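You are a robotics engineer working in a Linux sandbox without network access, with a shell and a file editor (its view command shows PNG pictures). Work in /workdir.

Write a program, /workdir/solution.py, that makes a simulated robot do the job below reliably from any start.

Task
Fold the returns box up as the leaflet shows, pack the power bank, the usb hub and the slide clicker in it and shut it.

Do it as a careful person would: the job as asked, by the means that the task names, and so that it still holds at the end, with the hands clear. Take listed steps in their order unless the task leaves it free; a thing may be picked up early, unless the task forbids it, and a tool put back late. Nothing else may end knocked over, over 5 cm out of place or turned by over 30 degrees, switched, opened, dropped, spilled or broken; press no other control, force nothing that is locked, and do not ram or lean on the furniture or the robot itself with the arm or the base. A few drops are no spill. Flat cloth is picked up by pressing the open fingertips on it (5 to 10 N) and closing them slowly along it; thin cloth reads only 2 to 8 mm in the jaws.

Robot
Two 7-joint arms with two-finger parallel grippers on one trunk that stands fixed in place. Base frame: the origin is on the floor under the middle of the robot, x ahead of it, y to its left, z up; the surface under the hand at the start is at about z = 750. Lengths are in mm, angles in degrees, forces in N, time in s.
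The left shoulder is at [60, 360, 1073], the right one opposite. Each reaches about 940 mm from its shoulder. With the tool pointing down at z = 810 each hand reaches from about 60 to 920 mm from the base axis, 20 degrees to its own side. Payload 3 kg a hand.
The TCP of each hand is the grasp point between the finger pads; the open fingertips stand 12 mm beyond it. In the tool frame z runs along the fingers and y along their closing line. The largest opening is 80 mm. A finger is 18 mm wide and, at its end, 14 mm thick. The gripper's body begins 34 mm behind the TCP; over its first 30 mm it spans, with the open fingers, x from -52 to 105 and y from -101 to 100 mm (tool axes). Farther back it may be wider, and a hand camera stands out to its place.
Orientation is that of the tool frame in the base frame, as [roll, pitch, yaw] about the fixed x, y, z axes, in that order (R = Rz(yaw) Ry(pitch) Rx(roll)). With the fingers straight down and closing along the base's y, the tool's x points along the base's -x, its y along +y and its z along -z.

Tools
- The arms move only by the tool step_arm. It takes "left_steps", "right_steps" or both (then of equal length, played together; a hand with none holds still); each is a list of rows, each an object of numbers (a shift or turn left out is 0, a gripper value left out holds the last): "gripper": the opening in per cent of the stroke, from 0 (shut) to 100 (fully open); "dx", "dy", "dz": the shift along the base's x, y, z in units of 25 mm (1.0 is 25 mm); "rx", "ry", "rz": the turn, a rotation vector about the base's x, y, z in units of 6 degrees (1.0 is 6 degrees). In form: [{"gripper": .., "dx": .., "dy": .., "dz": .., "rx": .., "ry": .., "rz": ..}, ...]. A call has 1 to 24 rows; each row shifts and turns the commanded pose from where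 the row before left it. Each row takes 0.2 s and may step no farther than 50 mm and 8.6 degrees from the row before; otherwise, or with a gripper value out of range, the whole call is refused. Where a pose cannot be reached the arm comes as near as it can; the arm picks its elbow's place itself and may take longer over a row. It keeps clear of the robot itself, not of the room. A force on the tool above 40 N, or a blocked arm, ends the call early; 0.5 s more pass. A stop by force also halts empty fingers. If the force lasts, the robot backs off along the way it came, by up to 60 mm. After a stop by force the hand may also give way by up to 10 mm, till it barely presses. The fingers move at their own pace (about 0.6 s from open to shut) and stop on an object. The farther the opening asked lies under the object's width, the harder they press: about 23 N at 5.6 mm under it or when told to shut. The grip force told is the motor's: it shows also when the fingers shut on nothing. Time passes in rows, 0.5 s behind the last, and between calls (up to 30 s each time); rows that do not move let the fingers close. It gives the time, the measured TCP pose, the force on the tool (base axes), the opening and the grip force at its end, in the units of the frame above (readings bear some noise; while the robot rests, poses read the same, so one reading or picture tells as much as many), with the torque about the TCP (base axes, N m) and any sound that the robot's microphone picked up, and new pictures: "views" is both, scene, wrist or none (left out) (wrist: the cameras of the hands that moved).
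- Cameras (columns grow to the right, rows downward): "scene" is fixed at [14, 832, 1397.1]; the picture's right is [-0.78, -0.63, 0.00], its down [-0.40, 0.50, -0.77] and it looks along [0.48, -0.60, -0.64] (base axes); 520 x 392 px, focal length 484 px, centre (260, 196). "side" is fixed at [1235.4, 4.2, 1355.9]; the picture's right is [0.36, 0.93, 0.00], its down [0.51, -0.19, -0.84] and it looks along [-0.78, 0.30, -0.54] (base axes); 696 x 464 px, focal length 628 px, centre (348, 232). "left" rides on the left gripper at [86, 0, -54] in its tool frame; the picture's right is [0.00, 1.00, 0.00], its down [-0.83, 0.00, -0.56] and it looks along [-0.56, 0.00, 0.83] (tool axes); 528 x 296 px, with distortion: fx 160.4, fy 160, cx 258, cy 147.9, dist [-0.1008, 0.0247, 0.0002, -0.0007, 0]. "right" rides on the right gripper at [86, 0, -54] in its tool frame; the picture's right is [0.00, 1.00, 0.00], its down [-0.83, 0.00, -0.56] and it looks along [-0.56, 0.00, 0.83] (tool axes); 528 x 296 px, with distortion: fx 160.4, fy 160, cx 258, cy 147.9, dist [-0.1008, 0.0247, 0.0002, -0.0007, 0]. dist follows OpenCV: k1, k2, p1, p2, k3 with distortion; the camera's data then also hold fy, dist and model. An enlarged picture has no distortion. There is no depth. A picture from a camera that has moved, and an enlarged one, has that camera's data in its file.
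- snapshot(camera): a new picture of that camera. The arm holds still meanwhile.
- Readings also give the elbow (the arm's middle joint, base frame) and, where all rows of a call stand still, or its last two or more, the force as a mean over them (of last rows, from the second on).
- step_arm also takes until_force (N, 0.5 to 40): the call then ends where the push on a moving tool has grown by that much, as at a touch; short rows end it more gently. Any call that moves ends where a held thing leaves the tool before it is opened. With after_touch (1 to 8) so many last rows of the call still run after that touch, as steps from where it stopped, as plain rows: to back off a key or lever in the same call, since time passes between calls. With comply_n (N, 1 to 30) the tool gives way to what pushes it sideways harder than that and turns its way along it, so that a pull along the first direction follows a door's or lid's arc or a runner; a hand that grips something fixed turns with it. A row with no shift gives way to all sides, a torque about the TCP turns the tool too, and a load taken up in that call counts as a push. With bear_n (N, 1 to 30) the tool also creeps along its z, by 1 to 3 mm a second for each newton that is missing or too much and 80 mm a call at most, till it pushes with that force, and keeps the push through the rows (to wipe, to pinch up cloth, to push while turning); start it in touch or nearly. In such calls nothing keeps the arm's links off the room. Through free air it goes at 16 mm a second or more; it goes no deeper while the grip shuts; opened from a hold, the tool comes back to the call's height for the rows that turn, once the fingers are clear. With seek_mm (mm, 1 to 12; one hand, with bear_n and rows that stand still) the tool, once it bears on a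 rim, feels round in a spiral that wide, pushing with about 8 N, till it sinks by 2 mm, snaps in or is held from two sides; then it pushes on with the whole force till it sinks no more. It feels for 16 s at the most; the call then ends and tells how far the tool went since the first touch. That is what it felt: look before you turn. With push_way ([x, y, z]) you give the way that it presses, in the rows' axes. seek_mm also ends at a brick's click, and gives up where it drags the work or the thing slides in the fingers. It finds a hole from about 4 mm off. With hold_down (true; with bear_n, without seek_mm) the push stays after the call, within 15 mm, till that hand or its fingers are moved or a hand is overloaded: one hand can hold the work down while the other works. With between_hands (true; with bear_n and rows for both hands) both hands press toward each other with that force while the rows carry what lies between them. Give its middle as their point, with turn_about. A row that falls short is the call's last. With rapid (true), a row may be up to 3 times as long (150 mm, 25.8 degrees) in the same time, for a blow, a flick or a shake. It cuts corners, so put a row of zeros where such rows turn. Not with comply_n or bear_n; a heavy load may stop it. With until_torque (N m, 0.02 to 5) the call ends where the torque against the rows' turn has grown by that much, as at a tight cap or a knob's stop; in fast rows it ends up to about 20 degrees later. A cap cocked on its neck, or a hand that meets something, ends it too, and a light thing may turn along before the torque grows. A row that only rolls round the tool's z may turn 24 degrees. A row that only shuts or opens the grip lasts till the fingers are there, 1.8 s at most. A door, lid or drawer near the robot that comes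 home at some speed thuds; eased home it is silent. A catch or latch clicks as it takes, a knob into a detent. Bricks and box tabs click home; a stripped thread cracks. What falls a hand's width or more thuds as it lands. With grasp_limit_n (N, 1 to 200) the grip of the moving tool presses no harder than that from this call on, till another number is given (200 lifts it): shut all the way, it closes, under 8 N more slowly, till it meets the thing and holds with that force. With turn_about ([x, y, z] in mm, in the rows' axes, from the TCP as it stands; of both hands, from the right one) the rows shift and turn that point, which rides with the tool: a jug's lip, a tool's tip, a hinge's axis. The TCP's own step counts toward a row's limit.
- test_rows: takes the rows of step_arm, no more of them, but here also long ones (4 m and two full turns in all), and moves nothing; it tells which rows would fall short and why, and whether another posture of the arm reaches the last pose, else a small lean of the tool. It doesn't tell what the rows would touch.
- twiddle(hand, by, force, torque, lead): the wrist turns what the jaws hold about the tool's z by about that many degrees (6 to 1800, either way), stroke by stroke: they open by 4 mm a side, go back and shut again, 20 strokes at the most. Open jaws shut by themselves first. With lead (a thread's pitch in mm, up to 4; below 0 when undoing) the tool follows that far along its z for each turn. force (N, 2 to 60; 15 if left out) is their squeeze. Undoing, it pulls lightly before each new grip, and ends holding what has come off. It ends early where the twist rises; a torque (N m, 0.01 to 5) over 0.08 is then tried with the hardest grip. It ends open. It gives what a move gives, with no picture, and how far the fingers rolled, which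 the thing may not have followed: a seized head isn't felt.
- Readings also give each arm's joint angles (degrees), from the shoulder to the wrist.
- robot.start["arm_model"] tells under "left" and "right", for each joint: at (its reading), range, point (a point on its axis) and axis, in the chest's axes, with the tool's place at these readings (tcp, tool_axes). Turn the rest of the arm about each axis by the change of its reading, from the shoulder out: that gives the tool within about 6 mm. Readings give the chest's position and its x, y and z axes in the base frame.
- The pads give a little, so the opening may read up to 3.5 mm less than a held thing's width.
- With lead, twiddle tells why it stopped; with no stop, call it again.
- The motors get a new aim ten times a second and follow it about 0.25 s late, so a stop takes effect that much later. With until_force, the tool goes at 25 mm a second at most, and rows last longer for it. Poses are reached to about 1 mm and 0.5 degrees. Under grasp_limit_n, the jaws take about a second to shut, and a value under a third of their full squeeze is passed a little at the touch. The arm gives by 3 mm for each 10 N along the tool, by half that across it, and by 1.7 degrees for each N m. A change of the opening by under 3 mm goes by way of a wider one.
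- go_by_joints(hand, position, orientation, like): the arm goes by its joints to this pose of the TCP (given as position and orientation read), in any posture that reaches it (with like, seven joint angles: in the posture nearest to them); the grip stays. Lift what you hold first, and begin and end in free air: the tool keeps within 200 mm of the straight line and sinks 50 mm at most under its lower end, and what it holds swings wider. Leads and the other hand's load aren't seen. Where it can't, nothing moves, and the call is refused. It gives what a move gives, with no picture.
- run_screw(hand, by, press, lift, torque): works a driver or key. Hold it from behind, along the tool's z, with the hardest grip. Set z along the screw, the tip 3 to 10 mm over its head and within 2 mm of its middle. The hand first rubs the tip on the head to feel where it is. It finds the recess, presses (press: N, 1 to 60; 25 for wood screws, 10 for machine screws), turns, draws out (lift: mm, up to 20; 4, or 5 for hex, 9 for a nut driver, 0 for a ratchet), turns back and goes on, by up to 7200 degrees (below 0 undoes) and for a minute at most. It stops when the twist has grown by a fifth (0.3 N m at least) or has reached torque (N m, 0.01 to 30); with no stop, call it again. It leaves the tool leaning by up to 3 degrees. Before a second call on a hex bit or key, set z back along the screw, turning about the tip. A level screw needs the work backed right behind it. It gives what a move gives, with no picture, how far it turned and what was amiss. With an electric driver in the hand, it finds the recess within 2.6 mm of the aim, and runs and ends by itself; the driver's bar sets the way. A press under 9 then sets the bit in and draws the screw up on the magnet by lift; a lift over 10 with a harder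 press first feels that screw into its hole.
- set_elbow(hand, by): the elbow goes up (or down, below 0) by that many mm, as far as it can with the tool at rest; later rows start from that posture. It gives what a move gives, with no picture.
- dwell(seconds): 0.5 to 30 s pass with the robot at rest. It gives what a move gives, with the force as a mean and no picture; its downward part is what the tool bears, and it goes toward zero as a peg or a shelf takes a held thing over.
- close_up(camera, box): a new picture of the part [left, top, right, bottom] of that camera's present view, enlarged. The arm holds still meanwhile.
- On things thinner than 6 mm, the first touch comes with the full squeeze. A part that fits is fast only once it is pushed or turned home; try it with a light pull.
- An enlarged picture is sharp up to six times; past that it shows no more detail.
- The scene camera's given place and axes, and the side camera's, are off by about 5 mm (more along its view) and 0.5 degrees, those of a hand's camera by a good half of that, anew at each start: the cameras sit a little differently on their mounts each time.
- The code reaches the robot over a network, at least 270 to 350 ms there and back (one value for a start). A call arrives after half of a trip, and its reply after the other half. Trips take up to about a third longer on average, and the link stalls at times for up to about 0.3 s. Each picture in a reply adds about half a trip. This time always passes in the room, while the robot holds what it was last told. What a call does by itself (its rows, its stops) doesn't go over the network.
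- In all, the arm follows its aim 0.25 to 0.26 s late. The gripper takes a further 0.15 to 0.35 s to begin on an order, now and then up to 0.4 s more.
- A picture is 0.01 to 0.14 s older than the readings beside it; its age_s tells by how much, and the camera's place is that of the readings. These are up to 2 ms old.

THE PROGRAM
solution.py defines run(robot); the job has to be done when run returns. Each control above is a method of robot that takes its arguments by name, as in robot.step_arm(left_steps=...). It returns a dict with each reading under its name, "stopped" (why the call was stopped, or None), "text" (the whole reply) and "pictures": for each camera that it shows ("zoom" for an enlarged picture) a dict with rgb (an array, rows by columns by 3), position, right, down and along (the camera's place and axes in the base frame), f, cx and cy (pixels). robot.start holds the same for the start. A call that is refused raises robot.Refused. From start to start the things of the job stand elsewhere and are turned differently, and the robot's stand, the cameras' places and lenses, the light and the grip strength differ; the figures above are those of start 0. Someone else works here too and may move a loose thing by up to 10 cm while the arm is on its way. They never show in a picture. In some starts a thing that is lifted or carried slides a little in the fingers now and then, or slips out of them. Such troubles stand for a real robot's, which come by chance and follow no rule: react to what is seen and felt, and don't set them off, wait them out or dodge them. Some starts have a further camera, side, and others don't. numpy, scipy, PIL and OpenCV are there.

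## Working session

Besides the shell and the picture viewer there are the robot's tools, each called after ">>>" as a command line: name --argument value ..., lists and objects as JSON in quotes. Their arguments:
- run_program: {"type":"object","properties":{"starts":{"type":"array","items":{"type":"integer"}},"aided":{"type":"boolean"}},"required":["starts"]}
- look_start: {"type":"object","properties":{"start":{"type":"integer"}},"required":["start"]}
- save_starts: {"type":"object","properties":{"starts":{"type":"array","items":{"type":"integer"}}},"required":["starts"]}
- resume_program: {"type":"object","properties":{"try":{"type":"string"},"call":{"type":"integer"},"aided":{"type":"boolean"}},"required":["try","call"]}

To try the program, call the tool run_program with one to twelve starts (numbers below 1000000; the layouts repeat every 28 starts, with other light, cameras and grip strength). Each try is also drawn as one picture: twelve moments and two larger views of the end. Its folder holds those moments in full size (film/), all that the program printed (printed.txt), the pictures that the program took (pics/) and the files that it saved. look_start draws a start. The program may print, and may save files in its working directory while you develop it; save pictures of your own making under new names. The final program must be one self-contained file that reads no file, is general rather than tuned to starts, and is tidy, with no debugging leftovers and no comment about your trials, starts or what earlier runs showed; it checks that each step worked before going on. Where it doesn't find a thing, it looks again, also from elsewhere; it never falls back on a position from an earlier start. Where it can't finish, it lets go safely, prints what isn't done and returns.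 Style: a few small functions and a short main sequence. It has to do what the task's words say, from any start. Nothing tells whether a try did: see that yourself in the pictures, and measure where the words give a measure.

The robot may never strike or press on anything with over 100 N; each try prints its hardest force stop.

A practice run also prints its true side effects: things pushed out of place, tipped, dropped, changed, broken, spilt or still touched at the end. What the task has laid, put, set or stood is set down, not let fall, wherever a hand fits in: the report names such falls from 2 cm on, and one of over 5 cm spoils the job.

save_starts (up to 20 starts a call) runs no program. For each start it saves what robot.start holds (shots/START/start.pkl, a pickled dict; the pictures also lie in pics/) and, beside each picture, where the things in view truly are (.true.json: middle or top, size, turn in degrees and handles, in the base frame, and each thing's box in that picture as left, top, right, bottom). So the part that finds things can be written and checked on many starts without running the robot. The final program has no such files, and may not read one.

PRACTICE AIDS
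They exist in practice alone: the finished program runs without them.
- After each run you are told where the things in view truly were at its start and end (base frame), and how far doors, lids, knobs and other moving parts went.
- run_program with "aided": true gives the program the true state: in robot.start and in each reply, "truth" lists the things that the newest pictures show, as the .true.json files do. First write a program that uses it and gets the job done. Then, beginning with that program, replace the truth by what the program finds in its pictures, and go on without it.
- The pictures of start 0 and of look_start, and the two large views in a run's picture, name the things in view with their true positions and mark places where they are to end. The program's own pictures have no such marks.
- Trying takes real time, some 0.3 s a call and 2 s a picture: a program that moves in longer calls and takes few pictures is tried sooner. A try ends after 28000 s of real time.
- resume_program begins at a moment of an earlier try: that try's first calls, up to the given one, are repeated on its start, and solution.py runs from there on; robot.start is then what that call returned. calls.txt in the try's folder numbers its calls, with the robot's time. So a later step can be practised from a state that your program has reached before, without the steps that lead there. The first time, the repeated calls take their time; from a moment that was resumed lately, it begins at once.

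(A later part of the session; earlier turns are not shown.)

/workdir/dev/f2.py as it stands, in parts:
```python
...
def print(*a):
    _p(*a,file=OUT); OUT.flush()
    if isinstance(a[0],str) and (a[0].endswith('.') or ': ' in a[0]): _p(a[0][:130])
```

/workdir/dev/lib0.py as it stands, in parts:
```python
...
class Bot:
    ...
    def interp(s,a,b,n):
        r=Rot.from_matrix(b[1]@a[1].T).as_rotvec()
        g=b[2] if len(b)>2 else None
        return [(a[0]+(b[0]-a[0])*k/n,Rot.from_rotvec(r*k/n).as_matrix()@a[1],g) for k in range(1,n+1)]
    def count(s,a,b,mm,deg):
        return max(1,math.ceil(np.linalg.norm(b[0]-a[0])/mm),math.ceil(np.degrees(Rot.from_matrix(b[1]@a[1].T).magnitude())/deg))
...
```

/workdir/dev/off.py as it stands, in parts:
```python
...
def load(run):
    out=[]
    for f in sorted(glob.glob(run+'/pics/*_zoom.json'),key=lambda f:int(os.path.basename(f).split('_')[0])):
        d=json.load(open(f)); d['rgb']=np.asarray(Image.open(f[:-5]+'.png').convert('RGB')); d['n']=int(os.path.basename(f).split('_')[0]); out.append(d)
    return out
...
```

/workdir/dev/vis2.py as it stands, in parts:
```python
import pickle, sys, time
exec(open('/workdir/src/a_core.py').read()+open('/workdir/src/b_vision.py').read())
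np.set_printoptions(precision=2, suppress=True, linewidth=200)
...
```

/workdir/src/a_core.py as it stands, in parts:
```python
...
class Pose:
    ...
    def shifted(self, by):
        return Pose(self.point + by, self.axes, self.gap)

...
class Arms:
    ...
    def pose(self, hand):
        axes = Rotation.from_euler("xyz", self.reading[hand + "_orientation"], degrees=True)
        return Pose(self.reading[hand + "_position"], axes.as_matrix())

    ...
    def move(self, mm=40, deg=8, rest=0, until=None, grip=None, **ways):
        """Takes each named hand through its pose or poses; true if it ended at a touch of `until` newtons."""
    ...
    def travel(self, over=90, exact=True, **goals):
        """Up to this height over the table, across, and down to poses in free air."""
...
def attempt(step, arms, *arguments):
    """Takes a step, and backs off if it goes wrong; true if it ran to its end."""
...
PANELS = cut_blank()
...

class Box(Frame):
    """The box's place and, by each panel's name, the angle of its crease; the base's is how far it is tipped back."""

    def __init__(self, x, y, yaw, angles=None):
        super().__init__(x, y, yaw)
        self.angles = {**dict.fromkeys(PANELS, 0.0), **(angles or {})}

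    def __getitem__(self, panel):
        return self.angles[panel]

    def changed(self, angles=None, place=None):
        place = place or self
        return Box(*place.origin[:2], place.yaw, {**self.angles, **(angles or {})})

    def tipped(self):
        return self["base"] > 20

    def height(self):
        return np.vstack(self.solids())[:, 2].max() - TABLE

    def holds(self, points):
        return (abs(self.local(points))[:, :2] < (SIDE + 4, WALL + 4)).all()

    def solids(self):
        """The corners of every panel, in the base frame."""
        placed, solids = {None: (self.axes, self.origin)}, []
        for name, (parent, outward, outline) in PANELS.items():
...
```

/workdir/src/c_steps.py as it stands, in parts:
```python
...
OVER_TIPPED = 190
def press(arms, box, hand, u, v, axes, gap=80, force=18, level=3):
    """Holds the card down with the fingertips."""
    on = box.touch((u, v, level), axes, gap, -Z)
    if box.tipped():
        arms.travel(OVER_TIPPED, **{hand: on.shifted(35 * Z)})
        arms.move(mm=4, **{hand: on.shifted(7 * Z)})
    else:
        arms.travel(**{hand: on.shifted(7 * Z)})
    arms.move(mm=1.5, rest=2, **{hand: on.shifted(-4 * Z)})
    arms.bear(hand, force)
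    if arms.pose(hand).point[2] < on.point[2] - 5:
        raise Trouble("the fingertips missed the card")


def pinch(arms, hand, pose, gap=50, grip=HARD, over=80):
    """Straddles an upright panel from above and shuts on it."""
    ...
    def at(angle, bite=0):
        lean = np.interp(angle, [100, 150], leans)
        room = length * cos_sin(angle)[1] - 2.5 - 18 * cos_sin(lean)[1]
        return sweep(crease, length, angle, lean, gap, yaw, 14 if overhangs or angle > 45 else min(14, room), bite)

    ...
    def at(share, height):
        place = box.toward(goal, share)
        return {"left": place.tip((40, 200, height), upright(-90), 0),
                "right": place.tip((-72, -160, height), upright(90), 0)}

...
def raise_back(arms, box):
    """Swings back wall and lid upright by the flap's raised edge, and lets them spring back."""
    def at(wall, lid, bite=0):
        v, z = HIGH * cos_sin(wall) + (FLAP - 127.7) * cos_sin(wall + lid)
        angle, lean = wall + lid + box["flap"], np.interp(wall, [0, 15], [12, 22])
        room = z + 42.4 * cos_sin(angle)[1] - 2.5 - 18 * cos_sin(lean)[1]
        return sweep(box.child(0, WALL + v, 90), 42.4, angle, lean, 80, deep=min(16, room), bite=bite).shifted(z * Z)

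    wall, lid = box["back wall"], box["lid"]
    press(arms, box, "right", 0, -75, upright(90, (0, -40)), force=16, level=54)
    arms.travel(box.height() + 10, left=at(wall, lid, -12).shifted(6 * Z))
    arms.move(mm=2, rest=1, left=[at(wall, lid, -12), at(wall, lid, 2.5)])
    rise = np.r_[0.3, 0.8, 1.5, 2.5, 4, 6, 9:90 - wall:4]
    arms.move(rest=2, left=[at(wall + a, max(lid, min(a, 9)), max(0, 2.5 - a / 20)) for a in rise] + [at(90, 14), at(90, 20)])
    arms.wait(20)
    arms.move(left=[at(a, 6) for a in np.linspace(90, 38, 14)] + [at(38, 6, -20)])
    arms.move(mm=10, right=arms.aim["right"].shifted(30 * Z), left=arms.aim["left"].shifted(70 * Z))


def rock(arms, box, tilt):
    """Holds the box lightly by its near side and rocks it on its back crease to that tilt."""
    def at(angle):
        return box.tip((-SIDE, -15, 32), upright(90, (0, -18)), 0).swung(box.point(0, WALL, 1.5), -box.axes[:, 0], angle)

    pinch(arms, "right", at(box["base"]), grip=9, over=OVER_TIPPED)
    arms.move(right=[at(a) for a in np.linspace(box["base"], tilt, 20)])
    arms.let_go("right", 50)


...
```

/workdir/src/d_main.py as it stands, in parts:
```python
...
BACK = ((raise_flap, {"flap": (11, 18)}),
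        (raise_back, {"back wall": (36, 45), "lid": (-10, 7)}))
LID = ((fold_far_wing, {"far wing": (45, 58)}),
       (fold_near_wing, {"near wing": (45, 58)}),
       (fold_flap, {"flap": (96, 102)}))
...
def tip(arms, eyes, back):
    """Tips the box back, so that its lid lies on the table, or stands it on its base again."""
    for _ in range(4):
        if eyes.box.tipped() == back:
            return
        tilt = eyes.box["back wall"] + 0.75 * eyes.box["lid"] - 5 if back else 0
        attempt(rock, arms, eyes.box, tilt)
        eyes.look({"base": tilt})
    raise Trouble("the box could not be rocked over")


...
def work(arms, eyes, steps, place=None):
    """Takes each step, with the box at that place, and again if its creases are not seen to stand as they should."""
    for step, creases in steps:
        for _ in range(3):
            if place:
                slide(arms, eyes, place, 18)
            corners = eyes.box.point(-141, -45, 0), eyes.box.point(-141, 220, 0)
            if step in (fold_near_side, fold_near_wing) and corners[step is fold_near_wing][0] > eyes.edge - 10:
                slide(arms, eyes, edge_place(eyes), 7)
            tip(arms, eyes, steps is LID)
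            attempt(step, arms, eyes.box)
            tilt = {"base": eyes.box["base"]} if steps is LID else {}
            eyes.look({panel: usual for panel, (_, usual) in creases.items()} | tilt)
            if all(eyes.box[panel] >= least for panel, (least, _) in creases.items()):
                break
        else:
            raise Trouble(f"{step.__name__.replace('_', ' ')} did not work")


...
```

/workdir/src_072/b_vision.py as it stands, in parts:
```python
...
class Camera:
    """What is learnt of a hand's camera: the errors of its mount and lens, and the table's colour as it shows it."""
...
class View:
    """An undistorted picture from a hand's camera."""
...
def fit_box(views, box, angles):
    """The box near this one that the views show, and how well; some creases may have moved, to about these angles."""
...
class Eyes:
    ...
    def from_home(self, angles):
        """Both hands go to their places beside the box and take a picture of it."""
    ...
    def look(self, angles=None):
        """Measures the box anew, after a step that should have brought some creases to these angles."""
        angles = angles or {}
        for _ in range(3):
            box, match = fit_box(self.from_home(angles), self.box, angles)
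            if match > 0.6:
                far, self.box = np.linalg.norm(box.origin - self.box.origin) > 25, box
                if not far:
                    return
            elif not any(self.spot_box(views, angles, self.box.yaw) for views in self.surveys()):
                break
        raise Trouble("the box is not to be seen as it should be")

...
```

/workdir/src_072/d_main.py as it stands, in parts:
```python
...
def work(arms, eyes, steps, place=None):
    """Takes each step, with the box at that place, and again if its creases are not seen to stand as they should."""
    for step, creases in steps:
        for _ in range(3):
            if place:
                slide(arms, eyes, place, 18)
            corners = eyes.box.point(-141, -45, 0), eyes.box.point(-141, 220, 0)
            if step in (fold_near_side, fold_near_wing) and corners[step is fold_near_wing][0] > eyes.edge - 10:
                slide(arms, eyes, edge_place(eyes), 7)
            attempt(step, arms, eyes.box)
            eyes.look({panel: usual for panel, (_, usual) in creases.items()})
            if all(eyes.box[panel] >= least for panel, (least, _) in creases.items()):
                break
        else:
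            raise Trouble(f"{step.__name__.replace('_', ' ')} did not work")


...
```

```bash
cd /workdir; python3 - <<'EOF'
def sub(path, old, new):
    s = open(path).read()
    assert s.count(old) == 1, (path, old, s.count(old))
    open(path, "w").write(s.replace(old, new))
a, b, c, d = "src/a_core.py", "src/b_vision.py", "src/c_steps.py", "src/d_main.py"
s = open(a).read()
i, j = s.index("class Box(Frame)"), s.index("    def height(self)")
s = s[:i] + '''class Box(Frame):
    """The box's place, the angle of each panel's crease, and whether it lies tipped onto its back wall."""

    def __init__(self, x, y, yaw, angles=None, tipped=False):
        super().__init__(x, y, yaw)
        self.angles, self.tipped = {**dict.fromkeys(PANELS, 0.0), **(angles or {})}, tipped
        self.angles["base"] = self["back wall"] if tipped else 0.0

    def __getitem__(self, panel):
        return self.angles[panel]

    def changed(self, angles=None, place=None):
        place = place or self
        return Box(*place.origin[:2], place.yaw, {**self.angles, **(angles or {})}, self.tipped)

    def rocked(self):
        return Box(*self.origin[:2], self.yaw, self.angles, not self.tipped)

''' + s[j:]
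open(a, "w").write(s)

sub(b, '''        angles = angles or {}
        for _ in range(3):
            box, match = fit_box(self.from_home(angles), self.box, angles)
            if match > 0.6:
                far, self.box = np.linalg.norm(box.origin - self.box.origin) > 25, box
                if not far:
                    return
''', '''        rocks = 25 < self.box["back wall"] < 60
        angles = {name: self.box[name] for name in ("back wall", "lid") if rocks} | (angles or {})
        for _ in range(3):
            views = self.from_home(angles)
            box, match = fit_box(views, self.box, angles)
            if match > 0.6:
                far, self.box = np.linalg.norm(box.origin - self.box.origin) > 25, box
                if not far:
                    return
            elif rocks and fit_box(views, self.box.rocked(), angles)[1] > match:
                self.box = self.box.rocked()
''')

sub(c, '''    if box.tipped():
        arms.travel(OVER_TIPPED, **{hand: on.shifted(35 * Z)})''', '''    if box.tipped:
        arms.travel(OVER_TIPPED, **{hand: on.shifted(30 * Z)})''')
sub(c, '''    arms.travel(box.height() + 10, left=at(wall, lid, -12).shifted(6 * Z))
    arms.move(mm=2, rest=1, left=[at(wall, lid, -12), at(wall, lid, 2.5)])
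    rise = np.r_[0.3, 0.8, 1.5, 2.5, 4, 6, 9:90 - wall:4]
    arms.move(rest=2, left=[at(wall + a, max(lid, min(a, 9)), max(0, 2.5 - a / 20)) for a in rise] + [at(90, 14), at(90, 20)])
''', '''    arms.travel(box.height() + 10, left=at(wall, lid, -12).shifted(6 * Z))
    arms.move(mm=2, rest=1, left=[at(wall, lid, -12), at(wall, lid, -5)])
    arms.move(mm=0.8, until=3, left=at(wall, lid, 5))
    touch = (at(wall, lid).point - arms.pose("left").point) @ box.axes[:, 1]
    rise = [at(wall + a, max(lid, min(a, 9)), touch + np.interp(a, [0, 4, 20, 60], [0.5, 2.5, 2.5, 0]))
            for a in np.r_[0.3, 0.8, 1.5, 2.5, 4, 6, 9:90 - wall:4]]
    arms.move(rest=2, left=rise + [at(90, 14), at(90, 22)])
''')
sub(c, '''def rock(arms, box, tilt):
    """Holds the box lightly by its near side and rocks it on its back crease to that tilt."""''',
'''def rock(arms, box):
    """Holds the box lightly by its near side and rocks it from its base onto its back wall, or back again."""''')
sub(c, '''    pinch(arms, "right", at(box["base"]), grip=9, over=OVER_TIPPED)
    arms.move(right=[at(a) for a in np.linspace(box["base"], tilt, 20)])
''', '''    pinch(arms, "right", at(box["base"]), grip=9, over=OVER_TIPPED)
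    arms.move(right=[at(a) for a in np.linspace(box["base"], 0 if box.tipped else 35, 18)])
''')
sub(d, '''        if eyes.box.tipped() == back:
            return
        tilt = eyes.box["back wall"] + 0.75 * eyes.box["lid"] - 5 if back else 0
        attempt(rock, arms, eyes.box, tilt)
        eyes.look({"base": tilt})
''', '''        if eyes.box.tipped == back:
            return
        attempt(rock, arms, eyes.box)
        eyes.box = eyes.box.rocked()
        eyes.look()
''')
sub(d, '''            tilt = {"base": eyes.box["base"]} if steps is LID else {}
            eyes.look({panel: usual for panel, (_, usual) in creases.items()} | tilt)''',
'''            eyes.look({panel: usual for panel, (_, usual) in creases.items()})''')
sub(d, '''(raise_back, {"back wall": (36, 45), "lid": (-10, 7)})''', '''(raise_back, {"back wall": (36, 44), "lid": (-10, 7), "flap": (0, 23)})''')
EOF
cat > dev/off7.py <<'EOF'
import sys,pickle,cv2,time; sys.path.insert(0,'/workdir/dev')
from off import *
def views(e):
    cams={h:S.Camera() for h in S.HANDS}
    for h in cams: cams[h].error,cams[h].white=e['cams'][h]
    return [S.View(cams[h],p) for h,p in e['views'][:2]]
L=pickle.load(open('runs/074_start0/log.pkl','rb'))
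E={e['n']:e for e in L}
e=E[314]; box=S.Box(*e['est'][0][:2],e['est'][1],{**e['est'][2],'flap':23}).rocked()
for n,ang in ((326,{}),(348,{'far wing':58}),(369,{'near wing':58}),(388,{'flap':102}),(413,{'flap':102}),(438,{'flap':102})):
    angles={k:box[k] for k in('back wall','lid')}|ang; V=views(E[n]); t=time.time()
    m2=S.fit_box(V,box.rocked(),angles)[1]
    box,m=S.fit_box(V,box,angles); T=E[n]['T']; sol=dict(zip(S.PANELS,box.solids()))
    print(n,round(m,2),round(m2,2),box.origin[:2],{k:(round(box[k]),T[k]['now']) for k in angles},[sol[k].mean(0)-T[k]['centre'] for k in('back wall','lid','wall top')],round(time.time()-t))
L=pickle.load(open('runs/074_start9/log.pkl','rb'))
e=[e for e in L if e['tag']=='raise_back'][-1]; box=S.Box(*e['est'][0][:2],e['est'][1],{**e['est'][2],'flap':23}).rocked()
V=views(L[-1]); angles={k:box[k] for k in('back wall','lid')}
for b in (box,box.rocked()):
    r,m=S.fit_box(V,b,angles); print(round(m,2),r.origin[:2],r['back wall'],r['lid'])
EOF
./mk.sh src/*.py && python3 dev/off7.py
```

```text
326 0.8 0.21 [438.8   1.3] {'back wall': (42, 42.9), 'lid': (4, 5.6)} [array([-0.2,  0.4,  0.5]), array([ -4.1,  40.2, -84. ]), array([-0.2, -0.9,  0.5])] 2
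348 0.85 0.57 [439.1   2.1] {'back wall': (41, 42.0), 'lid': (3, 2.5), 'far wing': (61, 60.2)} [array([-0.1,  0.1,  0.5]), array([-0.2,  1.1, -0.1]), array([ 0.2, -1.6,  0.1])] 2
369 0.87 0.25 [442.2   1.5] {'back wall': (41, 41.3), 'lid': (2, 2.3), 'near wing': (61, 61.5)} [array([-0.1,  0.5,  0.5]), array([0.8, 0.5, 0.5]), array([ 0.4, -1. ,  0. ])] 2
388 0.86 0.3 [444.6 -11. ] {'back wall': (38, 38.9), 'lid': (2, 2.4), 'flap': (21, 20.0)} [array([0.1, 1. , 0.5]), array([-0.2,  0.9,  0.4]), array([-0. , -1.1, -0.4])] 2
413 0.89 0.21 [444.5 -11.9] {'back wall': (38, 38.5), 'lid': (2, 2.5), 'flap': (102, 103.7)} [array([-0.2,  0.1,  0.5]), array([ 0.4,  1.1, -0.7]), array([-0.1, -0.9, -0. ])] 2
438 0.89 0.28 [445.4 -12.1] {'back wall': (38, 38.2), 'lid': (2, 2.7), 'flap': (102, 103.7)} [array([-0.1, -0.1,  0.5]), array([ 0.5, -0.2, -0.7]), array([-0.2, -1.9, -0.5])] 2
0.25 [383.8 -84.3] 31.112651431866674 34.82677700942945
0.84 [394.8 -12.2] 45.078815178668286 0.09060667318565005
```

```bash
cd /workdir; ls; ls src dev; wc -l src/*.py
```

```text
__pycache__
ck
dev
geo.py
mk.sh
mont.py
pics
pr.sh
runs
shots
solution.py
solution_067.py
solution_070.py
solution_072.py
src
src_063
src_064
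src_065
src_066
src_067
src_070
src_072
start0
summ.py
v
dev:
aid.py
air.py
air2.py
core.py
dry.py
dry2.py
e1.py
e10.py
e11.py
e12.py
e13.py
e14.py
e15.py
e16.py
e17.py
e2.py
e3.py
e4.py
e5.py
e6.py
e7.py
e8.py
e9.py
edge.py
ends.py
f1.py
f2.py
fk.py
fl.py
ht.py
lay.py
lay2.py
lib0.py
m1.py
mv.py
o1.py
o2.py
o3.py
o4.py
o5.py
off.py
off2.py
off3.py
off4.py
off5.py
off6.py
off7.py
orc.py
pl.py
r1.py
r2.py
rect.py
st.py
st2.py
steps.py
steps_054.py
t1.py
t2.py
t3.py
top.py
vis0.py
vis1.py
vis2.py
vis3.py
vis4.py
vis5.py
w0.py
w1.py
w2.py
x1.py

src:
a_core.py
b_vision.py
c_steps.py
d_main.py
  328 src/a_core.py
  308 src/b_vision.py
  384 src/c_steps.py
  266 src/d_main.py
 1286 total
```

```bash
cd /workdir; cat src/a_core.py
```

```text
"""Folds the returns box, packs the three items in it and shuts it.

Places on the box are given as (u, v, z) from the middle of its base: u across it, v toward
its lid, z up from the table. While it is folded, its "near" side faces the robot.
"""
import math
from collections import namedtuple
from contextlib import suppress

import cv2
import numpy as np
from scipy.spatial.transform import Rotation

TABLE = 750.0
X, Y, Z = np.eye(3)
HANDS = ("left", "right")
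HARD = 200


class Trouble(Exception):
    """A step did not go as planned."""


class Slip(Trouble):
    """The fingers lost what they pressed on."""


# ---------------------------------------------------------------- geometry

def vec(*values):
    return np.array(values, float)


def cos_sin(degrees):
    return vec(math.cos(math.radians(degrees)), math.sin(math.radians(degrees)))


def heading(way):
    return math.degrees(math.atan2(way[1], way[0]))


def turn(axis, degrees):
    return Rotation.from_rotvec(np.divide(axis, np.linalg.norm(axis)) * math.radians(degrees)).as_matrix()


def upright(yaw, lean=(0, 0)):
    """Fingers down, the camera looking toward yaw, the wrist leaning by so many degrees toward x and y."""
    axes = turn(Z, yaw) @ np.diag([-1.0, 1.0, -1.0])
    amount = math.hypot(*lean)
    return turn([-lean[1], lean[0], 0], amount) @ axes if amount else axes


class Pose:
    """Place and axes of a hand's TCP, with the opening in mm (None keeps it)."""

    def __init__(self, point, axes, gap=None):
        self.point, self.axes, self.gap = np.asarray(point, float), axes, gap

    def shifted(self, by):
        return Pose(self.point + by, self.axes, self.gap)

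    def opened(self, gap):
        return Pose(self.point, self.axes, gap)

    def swung(self, centre, axis, degrees):
        rotation = turn(axis, degrees)
        return Pose(centre + rotation @ (self.point - centre), rotation @ self.axes, self.gap)


class Frame:
    """A frame that lies on the table."""

    def __init__(self, x, y, yaw):
        self.origin, self.yaw, self.axes = vec(x, y, TABLE), yaw, turn(Z, yaw)

    def point(self, *local):
        return self.origin + self.axes @ vec(*local)

    def local(self, point):
        return (point - self.origin) @ self.axes

    def child(self, x, y, yaw=0):
        return Frame(*self.point(x, y, 0)[:2], self.yaw + yaw)

    def toward(self, goal, share):
        x, y, _ = self.origin + share * (goal.origin - self.origin)
        return Frame(x, y, self.yaw + share * (goal.yaw - self.yaw))

    def tip(self, local, axes, gap=None, edge=0):
        """The pose that has the fingertips' middle (or their edge, along the tool's x) there."""
        return Pose(self.point(*(vec(*local) - axes @ vec(edge, 0, 12))), self.axes @ axes, gap)

    def touch(self, local, axes, gap, way):
        """The pose that has the fingertips' foremost edge or corner, in that way, there."""
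        corners = np.array([[x, y, 12] for x in (-9, 9) for y in (-14 - gap / 2, 14 + gap / 2)]) @ axes.T
        foremost = corners[corners @ way > max(corners @ way) - 0.5].mean(0)
        return Pose(self.point(*(vec(*local) - foremost)), self.axes @ axes, gap)


# ---------------------------------------------------------------- arms

class Arms:
    """Moves the hands through poses and keeps the newest readings."""

    def __init__(self, robot):
        self.robot, self.reading = robot, robot.start
        self.aim, self.clicks = {}, 0
        self.sync(*HANDS)

    def call(self, control, **arguments):
        try:
            reply = getattr(self.robot, control)(**arguments)
        except self.robot.Refused as refusal:
            self.sync(*HANDS)
            raise Trouble(str(refusal))
        if "left_position" in reply:
            self.reading = reply
        self.clicks += sum(line.count("click") for line in reply["text"].split("\n") if line.startswith("heard"))
        return reply

    def pose(self, hand):
        axes = Rotation.from_euler("xyz", self.reading[hand + "_orientation"], degrees=True)
        return Pose(self.reading[hand + "_position"], axes.as_matrix())

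    def force(self, hand):
        return vec(*self.reading[hand + "_wrist_force"])

    def gap(self, hand):
        return self.reading[hand + "_opening"]

    def sync(self, *hands):
        self.aim.update({hand: self.pose(hand) for hand in hands})

    def wait(self, seconds):
        self.call("dwell", seconds=seconds)

    def rows(self, ways, mm, deg):
        """The rows that take each hand through its poses, the hands keeping step."""
        rows = {hand: [] for hand in ways}
        for k in range(max(map(len, ways.values()))):
            legs = {}
            for hand, way in ways.items():
                start, goal = self.aim[hand], way[min(k, len(way) - 1)]
                spin = Rotation.from_matrix(goal.axes @ start.axes.T).as_rotvec(degrees=True)
                legs[hand] = (goal.point - start.point, spin, goal.gap)
                self.aim[hand] = goal
            count = max(1, *(math.ceil(max(np.linalg.norm(shift) / mm, np.linalg.norm(spin) / deg))
                             for shift, spin, _ in legs.values()))
            for hand, (shift, spin, gap) in legs.items():
                row = dict(zip(("dx", "dy", "dz", "rx", "ry", "rz"), (np.r_[shift / 25, spin / 6] / count).tolist()))
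                if gap is not None:
                    row["gripper"] = float(np.clip(gap / 0.8, 0, 100))
                rows[hand] += [row] * count
        return rows

    def move(self, mm=40, deg=8, rest=0, until=None, grip=None, **ways):
        """Takes each named hand through its pose or poses; true if it ended at a touch of `until` newtons."""
        limits = {name: force for name, force in (("until_force", until), ("grasp_limit_n", grip)) if force}
        ways = {hand: way if isinstance(way, list) else [way] for hand, way in ways.items()}
        rows = {hand: steps + [{"dx": 0.0}] * rest for hand, steps in self.rows(ways, mm, deg).items()}
        for first in range(0, max(map(len, rows.values())), 24):
            steps = {hand + "_steps": steps[first:first + 24] for hand, steps in rows.items()}
            reply = self.call("step_arm", **steps, **limits)
            short = [line for line in reply["text"].split("\n") if "out of reach" in line]
            if "as much as was asked" in (reply["stopped"] or ""):
                self.sync(*ways)
                return True
            if reply["stopped"] or short:
                self.sync(*HANDS)
                reason = reply["stopped"] or short[0]
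                raise (Slip if "left the tool" in reason else Trouble)(reason)
        return False

    def follow(self, stages, **how):
        """Moves both hands through a list of pairs of poses."""
        self.move(**how, **{hand: [stage[hand] for stage in stages] for hand in HANDS})

    def travel(self, over=90, exact=True, **goals):
        """Up to this height over the table, across, and down to poses in free air."""
        ways = {}
        for hand, goal in goals.items():
            start, height = self.aim[hand], TABLE + over + 12
            up, across = (np.r_[end.point[:2], max(end.point[2], height)] for end in (start, goal))
            yaw = (wrist_yaw(hand, start.axes) + wrist_yaw(hand, goal.axes)) / 2
            ways[hand] = [Pose(up, start.axes), Pose((up + across) / 2, upright(yaw), goal.gap),
                          Pose(across, goal.axes, goal.gap), goal]
        self.move(rest=1, **ways)
        if exact:
            self.correct(*goals)

    def correct(self, *hands):
        """Makes up for what the hands stand short of their poses."""
        goals = {hand: self.aim[hand] for hand in hands}
        self.sync(*hands)
        self.move(**goals)

    def bear(self, hand, force):
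        """Lowers a hand that is in touch till it pushes down with about that force."""
        for _ in range(3):
            missing = force - self.force(hand)[2]
            if missing < 2:
                break
            self.move(mm=1.5, rest=2, **{hand: self.aim[hand].shifted(-Z * min(missing, 12) / 2.8)})

    def let_go(self, hand, gap=40):
        self.move(rest=3, grip=HARD, **{hand: self.aim[hand].opened(gap)})
        self.move(mm=15, **{hand: self.aim[hand].shifted(45 * Z)})

    def unwind(self):
        """Brings both arms, with the hands where they are, into the elbow-up posture from which they reach best."""
        for hand in HANDS:
            pose = {name: self.reading[f"{hand}_{name}"] for name in ("position", "orientation")}
            wrist = self.reading[hand + "_joint angles"][5:]
            with suppress(Trouble):
                self.call("go_by_joints", hand=hand, like=[0, -25, 0, 130, 0, *wrist], **pose)
        self.sync(*HANDS)

    def back_off(self):
        """After trouble: eases both grips and draws the hands back and up."""
        for hand in HANDS:
            try:
                gap = self.gap(hand) + (16 if self.gap(hand) < 12 else 40)
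                self.move(rest=3, grip=HARD, **{hand: self.aim[hand].opened(gap)})
                back = self.aim[hand].shifted(-25 * self.aim[hand].axes[:, 2])
                self.move(mm=6, **{hand: [back, back.shifted(35 * Z)]})
            except Trouble as trouble:
                print(f"The {hand} hand could not back off: {trouble}")


def attempt(step, arms, *arguments):
    """Takes a step, and backs off if it goes wrong; true if it ran to its end."""
    try:
        step(arms, *arguments)
        return True
    except Trouble as trouble:
        print(f"{step.__name__}: {trouble}")
        arms.back_off()
        return False


def wrist_yaw(hand, axes):
    """The yaw of these axes, within the range that this hand's wrist turns through."""
    lowest = -265 if hand == "left" else -95
    yaw = heading((axes[0, 0] - axes[1, 1], axes[1, 0] + axes[0, 1])) + 180
    return (yaw - lowest) % 360 + lowest


# ---------------------------------------------------------------- the things

SIDE, WALL, EAR, WING, FLAP, HIGH = 101.6, 76.5, 73.2, 97.0, 270.6, 51.1

# A tint is the log of red over green and of green over blue, less the table's.
Item = namedtuple("Item", "name length width height chamfer tint")
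ITEMS = (Item("power bank", 92, 44, 20, 3, vec(-0.36, -0.47)),
         Item("usb hub", 96, 34, 19, 2, vec(-0.027, -0.087)),
         Item("slide clicker", 100, 36, 20, 9, vec(0.8, 0.02)))


def cut_blank():
    """Each panel's parent, the way outward from its crease, and its flat outline, which starts on the crease."""
    def band(v0, v1, half0, half1):
        return [(-half0, v0), (half0, v0), (half1, v1), (-half1, v1)]

    panels = {"base": (None, -Y, band(WALL, -WALL, SIDE, SIDE)),
              "front wall": ("base", -Y, band(-WALL, -127.6, 103, 103)),
              "wall top": ("front wall", -Y, band(-127.6, -134.4, 100, 100)),
              "inner wall": ("wall top", -Y, band(-134.4, -185, 99.5, 96)),
              "back wall": ("base", Y, band(WALL, 127.7, 103, 103)),
              "lid": ("back wall", Y, band(127.7, FLAP, 98, 98)),
              "flap": ("lid", Y, band(FLAP, 313, 92, 81))}
    side = np.array([(SIDE, -73.5), (SIDE, 73.5), (153, 73.5), (153, -73.5)])
    wing = np.array([(WING, 134), (108, 137), (118, 143), (131, 158), (141, 181), (141, 247), (WING, 263)])
    ear = np.array([(105, EAR), (151, EAR), (151, 112), (141, 132), (105, 132)])
    for name, u in (("near", -1), ("far", 1)):
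        panels[name + " side"] = ("base", u * X, side * (u, 1))
        panels[name + " wing"] = ("lid", u * X, wing * (u, 1))
        for end, v in (("front", -1), ("back", 1)):
            panels[f"{name} {end} ear"] = (name + " side", v * Y, ear * (u, v))
    return panels


PANELS = cut_blank()


def prism(outline, height):
    return np.array([(x, y, z) for z in (0, height) for x, y in outline])


def item_solid(item, place, floor=0):
    """The item's corners, drawn in a little for its rounded edges."""
    x, y, cut = item.length / 2 - 1.2, item.width / 2 - 1.2, item.chamfer
    outline = [(a * corner[0], b * corner[1]) for a in (-1, 1) for b in (-1, 1) for corner in ((x - cut, y), (x, y - cut))]
    return prism(outline, item.height - 1) @ place.axes.T + place.point(0, 0, floor)


class Box(Frame):
    """The box's place, the angle of each panel's crease, and whether it lies tipped onto its back wall."""

    def __init__(self, x, y, yaw, angles=None, tipped=False):
        super().__init__(x, y, yaw)
        self.angles, self.tipped = {**dict.fromkeys(PANELS, 0.0), **(angles or {})}, tipped
        self.angles["base"] = self["back wall"] if tipped else 0.0

    def __getitem__(self, panel):
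        return self.angles[panel]

    def changed(self, angles=None, place=None):
        place = place or self
        return Box(*place.origin[:2], place.yaw, {**self.angles, **(angles or {})}, self.tipped)

    def rocked(self):
        return Box(*self.origin[:2], self.yaw, self.angles, not self.tipped)

    def height(self):
        return np.vstack(self.solids())[:, 2].max() - TABLE

    def holds(self, points):
        return (abs(self.local(points))[:, :2] < (SIDE + 4, WALL + 4)).all()

    def solids(self):
        """The corners of every panel, in the base frame."""
        placed, solids = {None: (self.axes, self.origin)}, []
        for name, (parent, outward, outline) in PANELS.items():
            axes, origin = placed[parent]
            fold, crease = turn((outward[1], -outward[0], 0), self[name]), vec(*outline[0], 1.5)
            placed[name] = axes @ fold, origin + axes @ (crease - fold @ crease)
            solids.append(prism(outline, 3) @ placed[name][0].T + placed[name][1])
        return solids
```

```bash
cd /workdir; cat src/d_main.py
```

```text
# ---------------------------------------------------------------- the items

SHOULDER = vec(60, -360, TABLE)


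def within_reach(eyes, place):
    """Whether an upright hand gets there, and keeps clear of the leaflet."""
    x, y, _ = place.origin
    return np.linalg.norm(place.origin - SHOULDER) < 770 and (x < eyes.edge + 345 or y < -110)


def room(eyes, item, points):
    """How far the points keep from the other items and from the tray."""
    solids = [item_solid(other, eyes.places[other.name]) for other in ITEMS if other is not item]
    if eyes.box["wall top"] > 45:
        solids.append(np.array([eyes.box.point(u, v, 0) for u in (-116, 116) for v in (-92, 92)]))
    hulls = [cv2.convexHull(solid[:, :2].astype(np.float32)) for solid in solids]
    return min(-cv2.pointPolygonTest(hull, point[:2].tolist(), True) for hull in hulls for point in points)


def drag(arms, above, by):
    """Comes down on an item from that pose and drags it under the fingertips."""
    arms.travel(60, right=above)
    if arms.move(mm=1, until=4, right=above.shifted(-17 * Z)):
        arms.bear("right", 7)
        arms.move(mm=1.5, right=arms.aim["right"].shifted(by))
    arms.move(mm=10, right=arms.aim["right"].shifted(40 * Z))


def draw_in(arms, place):
    """Drags an item toward the robot with a leaning hand."""
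    track = Frame(*place.origin[:2], heading(SHOULDER - place.origin))
    track = Frame(*place.point(25 * place.axes[:, 0] @ track.axes[:, 0], 0, 0)[:2], track.yaw)
    length = max(70, np.linalg.norm(place.origin - SHOULDER) - 730)
    drag(arms, track.touch((0, 0, 30), upright(0, (33, 0)), 0, -Z), length * track.axes[:, 0])


def draw_clear(arms, eyes, item):
    """Drags the item away from whatever leaves no room for the fingers, and not toward the table's edges."""
    def merit(by):
        goal = Frame(*(place.origin + by)[:2], place.yaw)
        safe = within_reach(eyes, goal) and goal.origin[0] > eyes.edge + 55 and goal.origin[1] > -345
        return safe, sum(room(eyes, item, flanks + share * by) for share in (0.3, 0.6, 1))

    place = eyes.places[item.name]
    flanks = np.array([place.point(x, side * item.width / 2, 0) for x in range(-48, 49, 16) for side in (-1, 1)])
    ways = [turn(Z, angle) @ X * 50 for angle in range(0, 360, 15)]
    drag(arms, place.tip((0, 0, 30), upright(0), 0), max(ways, key=merit))


def hover(arms, eyes, item):
    """Brings the right hand over the item, wherever it has got to, and returns its place."""
    for _ in range(8):
        place = eyes.places[item.name]
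        floor, fingers = eyes.floor(place), [place.point(0, side * (item.width / 2 + 18), 0) for side in (-1, 1)]
        if not within_reach(eyes, place):
            draw_in(arms, place)
        elif not floor and room(eyes, item, fingers) < 11:
            draw_clear(arms, eyes, item)
        else:
            arms.travel(right=place.tip((0, 0, 62 if floor else 46), upright(0), 76))
            seen, match = fit_item([eyes.shoot("right", item_solid(item, place))], item, place, floor)
            if match > 0.45:
                eyes.places[item.name] = seen
                if np.linalg.norm(seen.origin - place.origin) < 10 and abs(seen.yaw - place.yaw) < 12:
                    return seen
                continue
        eyes.find(item)
    raise Trouble(f"the hand does not get over the {item.name}")


def pick(arms, eyes, item):
    """Takes the item in the right hand, and returns the opening at which it is held."""
    place = hover(arms, eyes, item)
    floor = eyes.floor(place)
    arms.move(rest=2, right=place.tip((0, 0, 62 if floor else 32), upright(0), item.width + (10 if floor else 22)))
    if arms.move(mm=5, until=10, right=place.tip((0, 0, floor + 7), upright(0))):
        if not floor:
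            draw_clear(arms, eyes, item)
        raise Trouble(f"the fingers met something beside the {item.name}")
    arms.move(rest=6, grip=12, right=arms.aim["right"].opened(0))
    if not 12 < arms.gap("right") < item.width + 5:
        raise Trouble(f"the {item.name} is not in the fingers")
    return arms.gap("right")


def carry(arms, eyes, item, goal, nudge=0):
    """Carries the item low over the table, sets it down at the goal and nudges it to the goal's left."""
    width, floor = pick(arms, eyes, item), eyes.floor(goal)
    if floor and eyes.box.local(arms.aim["right"].point)[1] < -150:
        arms.travel(38, exact=False, right=goal.tip((-150, 0, 38), upright(0)))
    arms.travel(68 if floor else 38, right=goal.tip((0, 0, floor + 32), upright(0)))
    down, aside = goal.tip((0, 0, floor + 6.5), upright(0)), nudge * goal.axes[:, 1]
    arms.move(mm=4, rest=1, until=12, right=down)
    if nudge and arms.pose("right").point[2] < down.point[2] + 5:
        down = arms.aim["right"]
        arms.move(mm=3, rest=1, right=[down.shifted(by) for by in (1.5 * Z, 1.5 * Z + aside, aside)])
    if abs(arms.gap("right") - width) > 6:
        raise Trouble(f"the {item.name} has left the fingers")
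    arms.let_go("right", width + 6)
    eyes.places[item.name] = goal


def free_spot(eyes, item):
    """A place at the table's right end with room for the item and the fingers."""
    others = np.array([place.point(x, 0, 0) for name, place in eyes.places.items() if name != item.name
                       for x in (-35, 0, 35)])
    for x in np.arange(max(eyes.edge + 60, 380), 810, 10):
        spot = Frame(x, -330, 90)
        if (abs(spot.local(others)[:, :2]) > (90, 84)).any(1).all():
            return spot
    raise Trouble(f"there is no room to put the {item.name} aside")


# ---------------------------------------------------------------- the job

# Each step, and for each crease that it moves, the least angle that will do and the usual one.
TRAY = ((raise_far_panels, {"far side": (9, 17), "far wing": (9, 17)}),
        (fold_near_side, {"near side": (82, 90), "near front ear": (-90, -25), "near back ear": (-90, -25)}),
        (fold_far_side, {"far side": (82, 90), "far front ear": (-90, -25), "far back ear": (-90, -25)}),
        (fold_front_ears, {"near front ear": (60, 90), "far front ear": (60, 90)}),
        (fold_back_ears, {"near back ear": (60, 90), "far back ear": (60, 90)}),
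        (raise_front, {"front wall": (18, 35)}))
BACK = ((raise_flap, {"flap": (11, 18)}),
        (raise_back, {"back wall": (36, 44), "lid": (-10, 7), "flap": (0, 23)}))
LID = ((fold_far_wing, {"far wing": (45, 58)}),
       (fold_near_wing, {"near wing": (45, 58)}),
       (fold_flap, {"flap": (96, 102)}))
SHUT = ((tuck_lid, {"back wall": (75, 88), "lid": (60, 75), "near wing": (75, 88), "far wing": (75, 88)}),
        (press_lid, {"lid": (84, 90)}))


def handle(arms, eyes, item, *how):
    """Carries the item; if it slips, finds it and tries again, unless it lies in the tray where no fingers fit."""
    for _ in range(6):
        packed = eyes.floor(eyes.places[item.name])
        if attempt(carry, arms, eyes, item, *how):
            return
        eyes.find(item)
        if packed and eyes.floor(eyes.places[item.name]):
            return
    raise Trouble(f"the {item.name} could not be moved")


def clear_table(arms, eyes):
    """Puts the items aside, out of the way of the blank."""
    for item in sorted(ITEMS, key=lambda item: eyes.places[item.name].origin[0]):
        if eyes.places[item.name].origin[1] > -300:
            handle(arms, eyes, item, free_spot(eyes, item))
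    eyes.look()


def tip(arms, eyes, back):
    """Tips the box back, so that its lid lies on the table, or stands it on its base again."""
    for _ in range(4):
        if eyes.box.tipped == back:
            return
        attempt(rock, arms, eyes.box)
        eyes.box = eyes.box.rocked()
        eyes.look()
    raise Trouble("the box could not be rocked over")


def slide(arms, eyes, goal, slack):
    """Slides the box, flat or folded, to within so many mm of the goal."""
    for _ in range(6):
        along, across, _ = abs(goal.local(eyes.box.origin))
        if along < slack and across < 25 and abs(eyes.box.yaw - goal.yaw) < slack / 3:
            return
        tip(arms, eyes, False)
        attempt(slide_tray if eyes.box["wall top"] > 45 else slide_blank, arms, eyes.box, goal)
        eyes.box = eyes.box.changed(place=goal)
        eyes.look()
    raise Trouble("the box could not be slid into place")


def edge_place(eyes):
    """Where the box's near side and near wing overhang the table's edge."""
    inset = np.interp(eyes.edge, [400, 480], [110, 90])
    return Frame(eyes.edge + inset, np.interp(eyes.edge, [267, 330, 400, 480], [-25, 0, 30, 55]), 0)


def inner_place(eyes):
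    """Where the whole box lies on the table, and not too near the robot."""
    return Frame(np.clip(470, eyes.edge + 115, eyes.edge + 175), 25, -3)


def work(arms, eyes, steps, place=None):
    """Takes each step, with the box at that place, and again if its creases are not seen to stand as they should."""
    for step, creases in steps:
        for _ in range(3):
            if place:
                slide(arms, eyes, place, 18)
            corners = eyes.box.point(-141, -45, 0), eyes.box.point(-141, 220, 0)
            if step in (fold_near_side, fold_near_wing) and corners[step is fold_near_wing][0] > eyes.edge - 10:
                slide(arms, eyes, edge_place(eyes), 7)
            tip(arms, eyes, steps is LID)
            attempt(step, arms, eyes.box)
            eyes.look({panel: usual for panel, (_, usual) in creases.items()})
            if all(eyes.box[panel] >= least for panel, (least, _) in creases.items()):
                break
        else:
            raise Trouble(f"{step.__name__.replace('_', ' ')} did not work")


def prepare(arms, eyes):
    """Finds the things, makes room and brings the blank to the table's edge."""
    eyes.find_all()
    clear_table(arms, eyes)
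    slide(arms, eyes, edge_place(eyes), 20)
    eyes.calibrate()
    slide(arms, eyes, edge_place(eyes), 7)


def lock_front(arms, eyes):
    """Rolls the front wall till both tabs have been heard to click and it is seen to stay up."""
    for _ in range(4):
        attempt(roll_front, arms, eyes.box)
        eyes.look({"front wall": 90, "wall top": 80, "inner wall": 100})
        if eyes.box["front wall"] > 80:
            attempt(seat_tabs, arms, eyes.box)
            eyes.look({"front wall": 90, "wall top": 86, "inner wall": 94})
            if arms.clicks >= 2 and eyes.box["front wall"] > 80:
                return
    raise Trouble("the front wall's tabs did not click home")


def fold_up(arms, eyes):
    work(arms, eyes, TRAY)
    lock_front(arms, eyes)
    work(arms, eyes, BACK, edge_place(eyes))
    work(arms, eyes, LID, edge_place(eyes))
    tip(arms, eyes, False)


def pack(arms, eyes):
    """Sets the items down side by side in the tray, and looks whether all three lie in it."""
    slide(arms, eyes, inner_place(eyes), 18)
    inside = []
    for _ in range(3):
        for item, u, nudge in zip(ITEMS, (-47, 18, 52), (0, 23, 0)):
            if item not in inside:
                handle(arms, eyes, item, eyes.box.child(u, 2, 90), nudge)
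                eyes.look()
        inside = eyes.packed()
        if len(inside) == len(ITEMS):
            return
    raise Trouble("not all three items lie in the box")


def shut(arms, eyes):
    """Turns the box so that each hand has a wing before it, and shuts the lid."""
    work(arms, eyes, SHUT, Frame(max(eyes.edge + 115, 420), 0, -90))


def run(robot):
    arms = Arms(robot)
    eyes = Eyes(arms)
    stages = [(prepare, "laid out"), (fold_up, "folded up"), (pack, "packed"), (shut, "shut")]
    for k, (stage, _) in enumerate(stages):
        if not attempt(stage, arms, eyes):
            print("Not done: the box is not " + ", not ".join(state for _, state in stages[k:]) + ".")
            return
    print("The box is folded up, packed and shut.")
```

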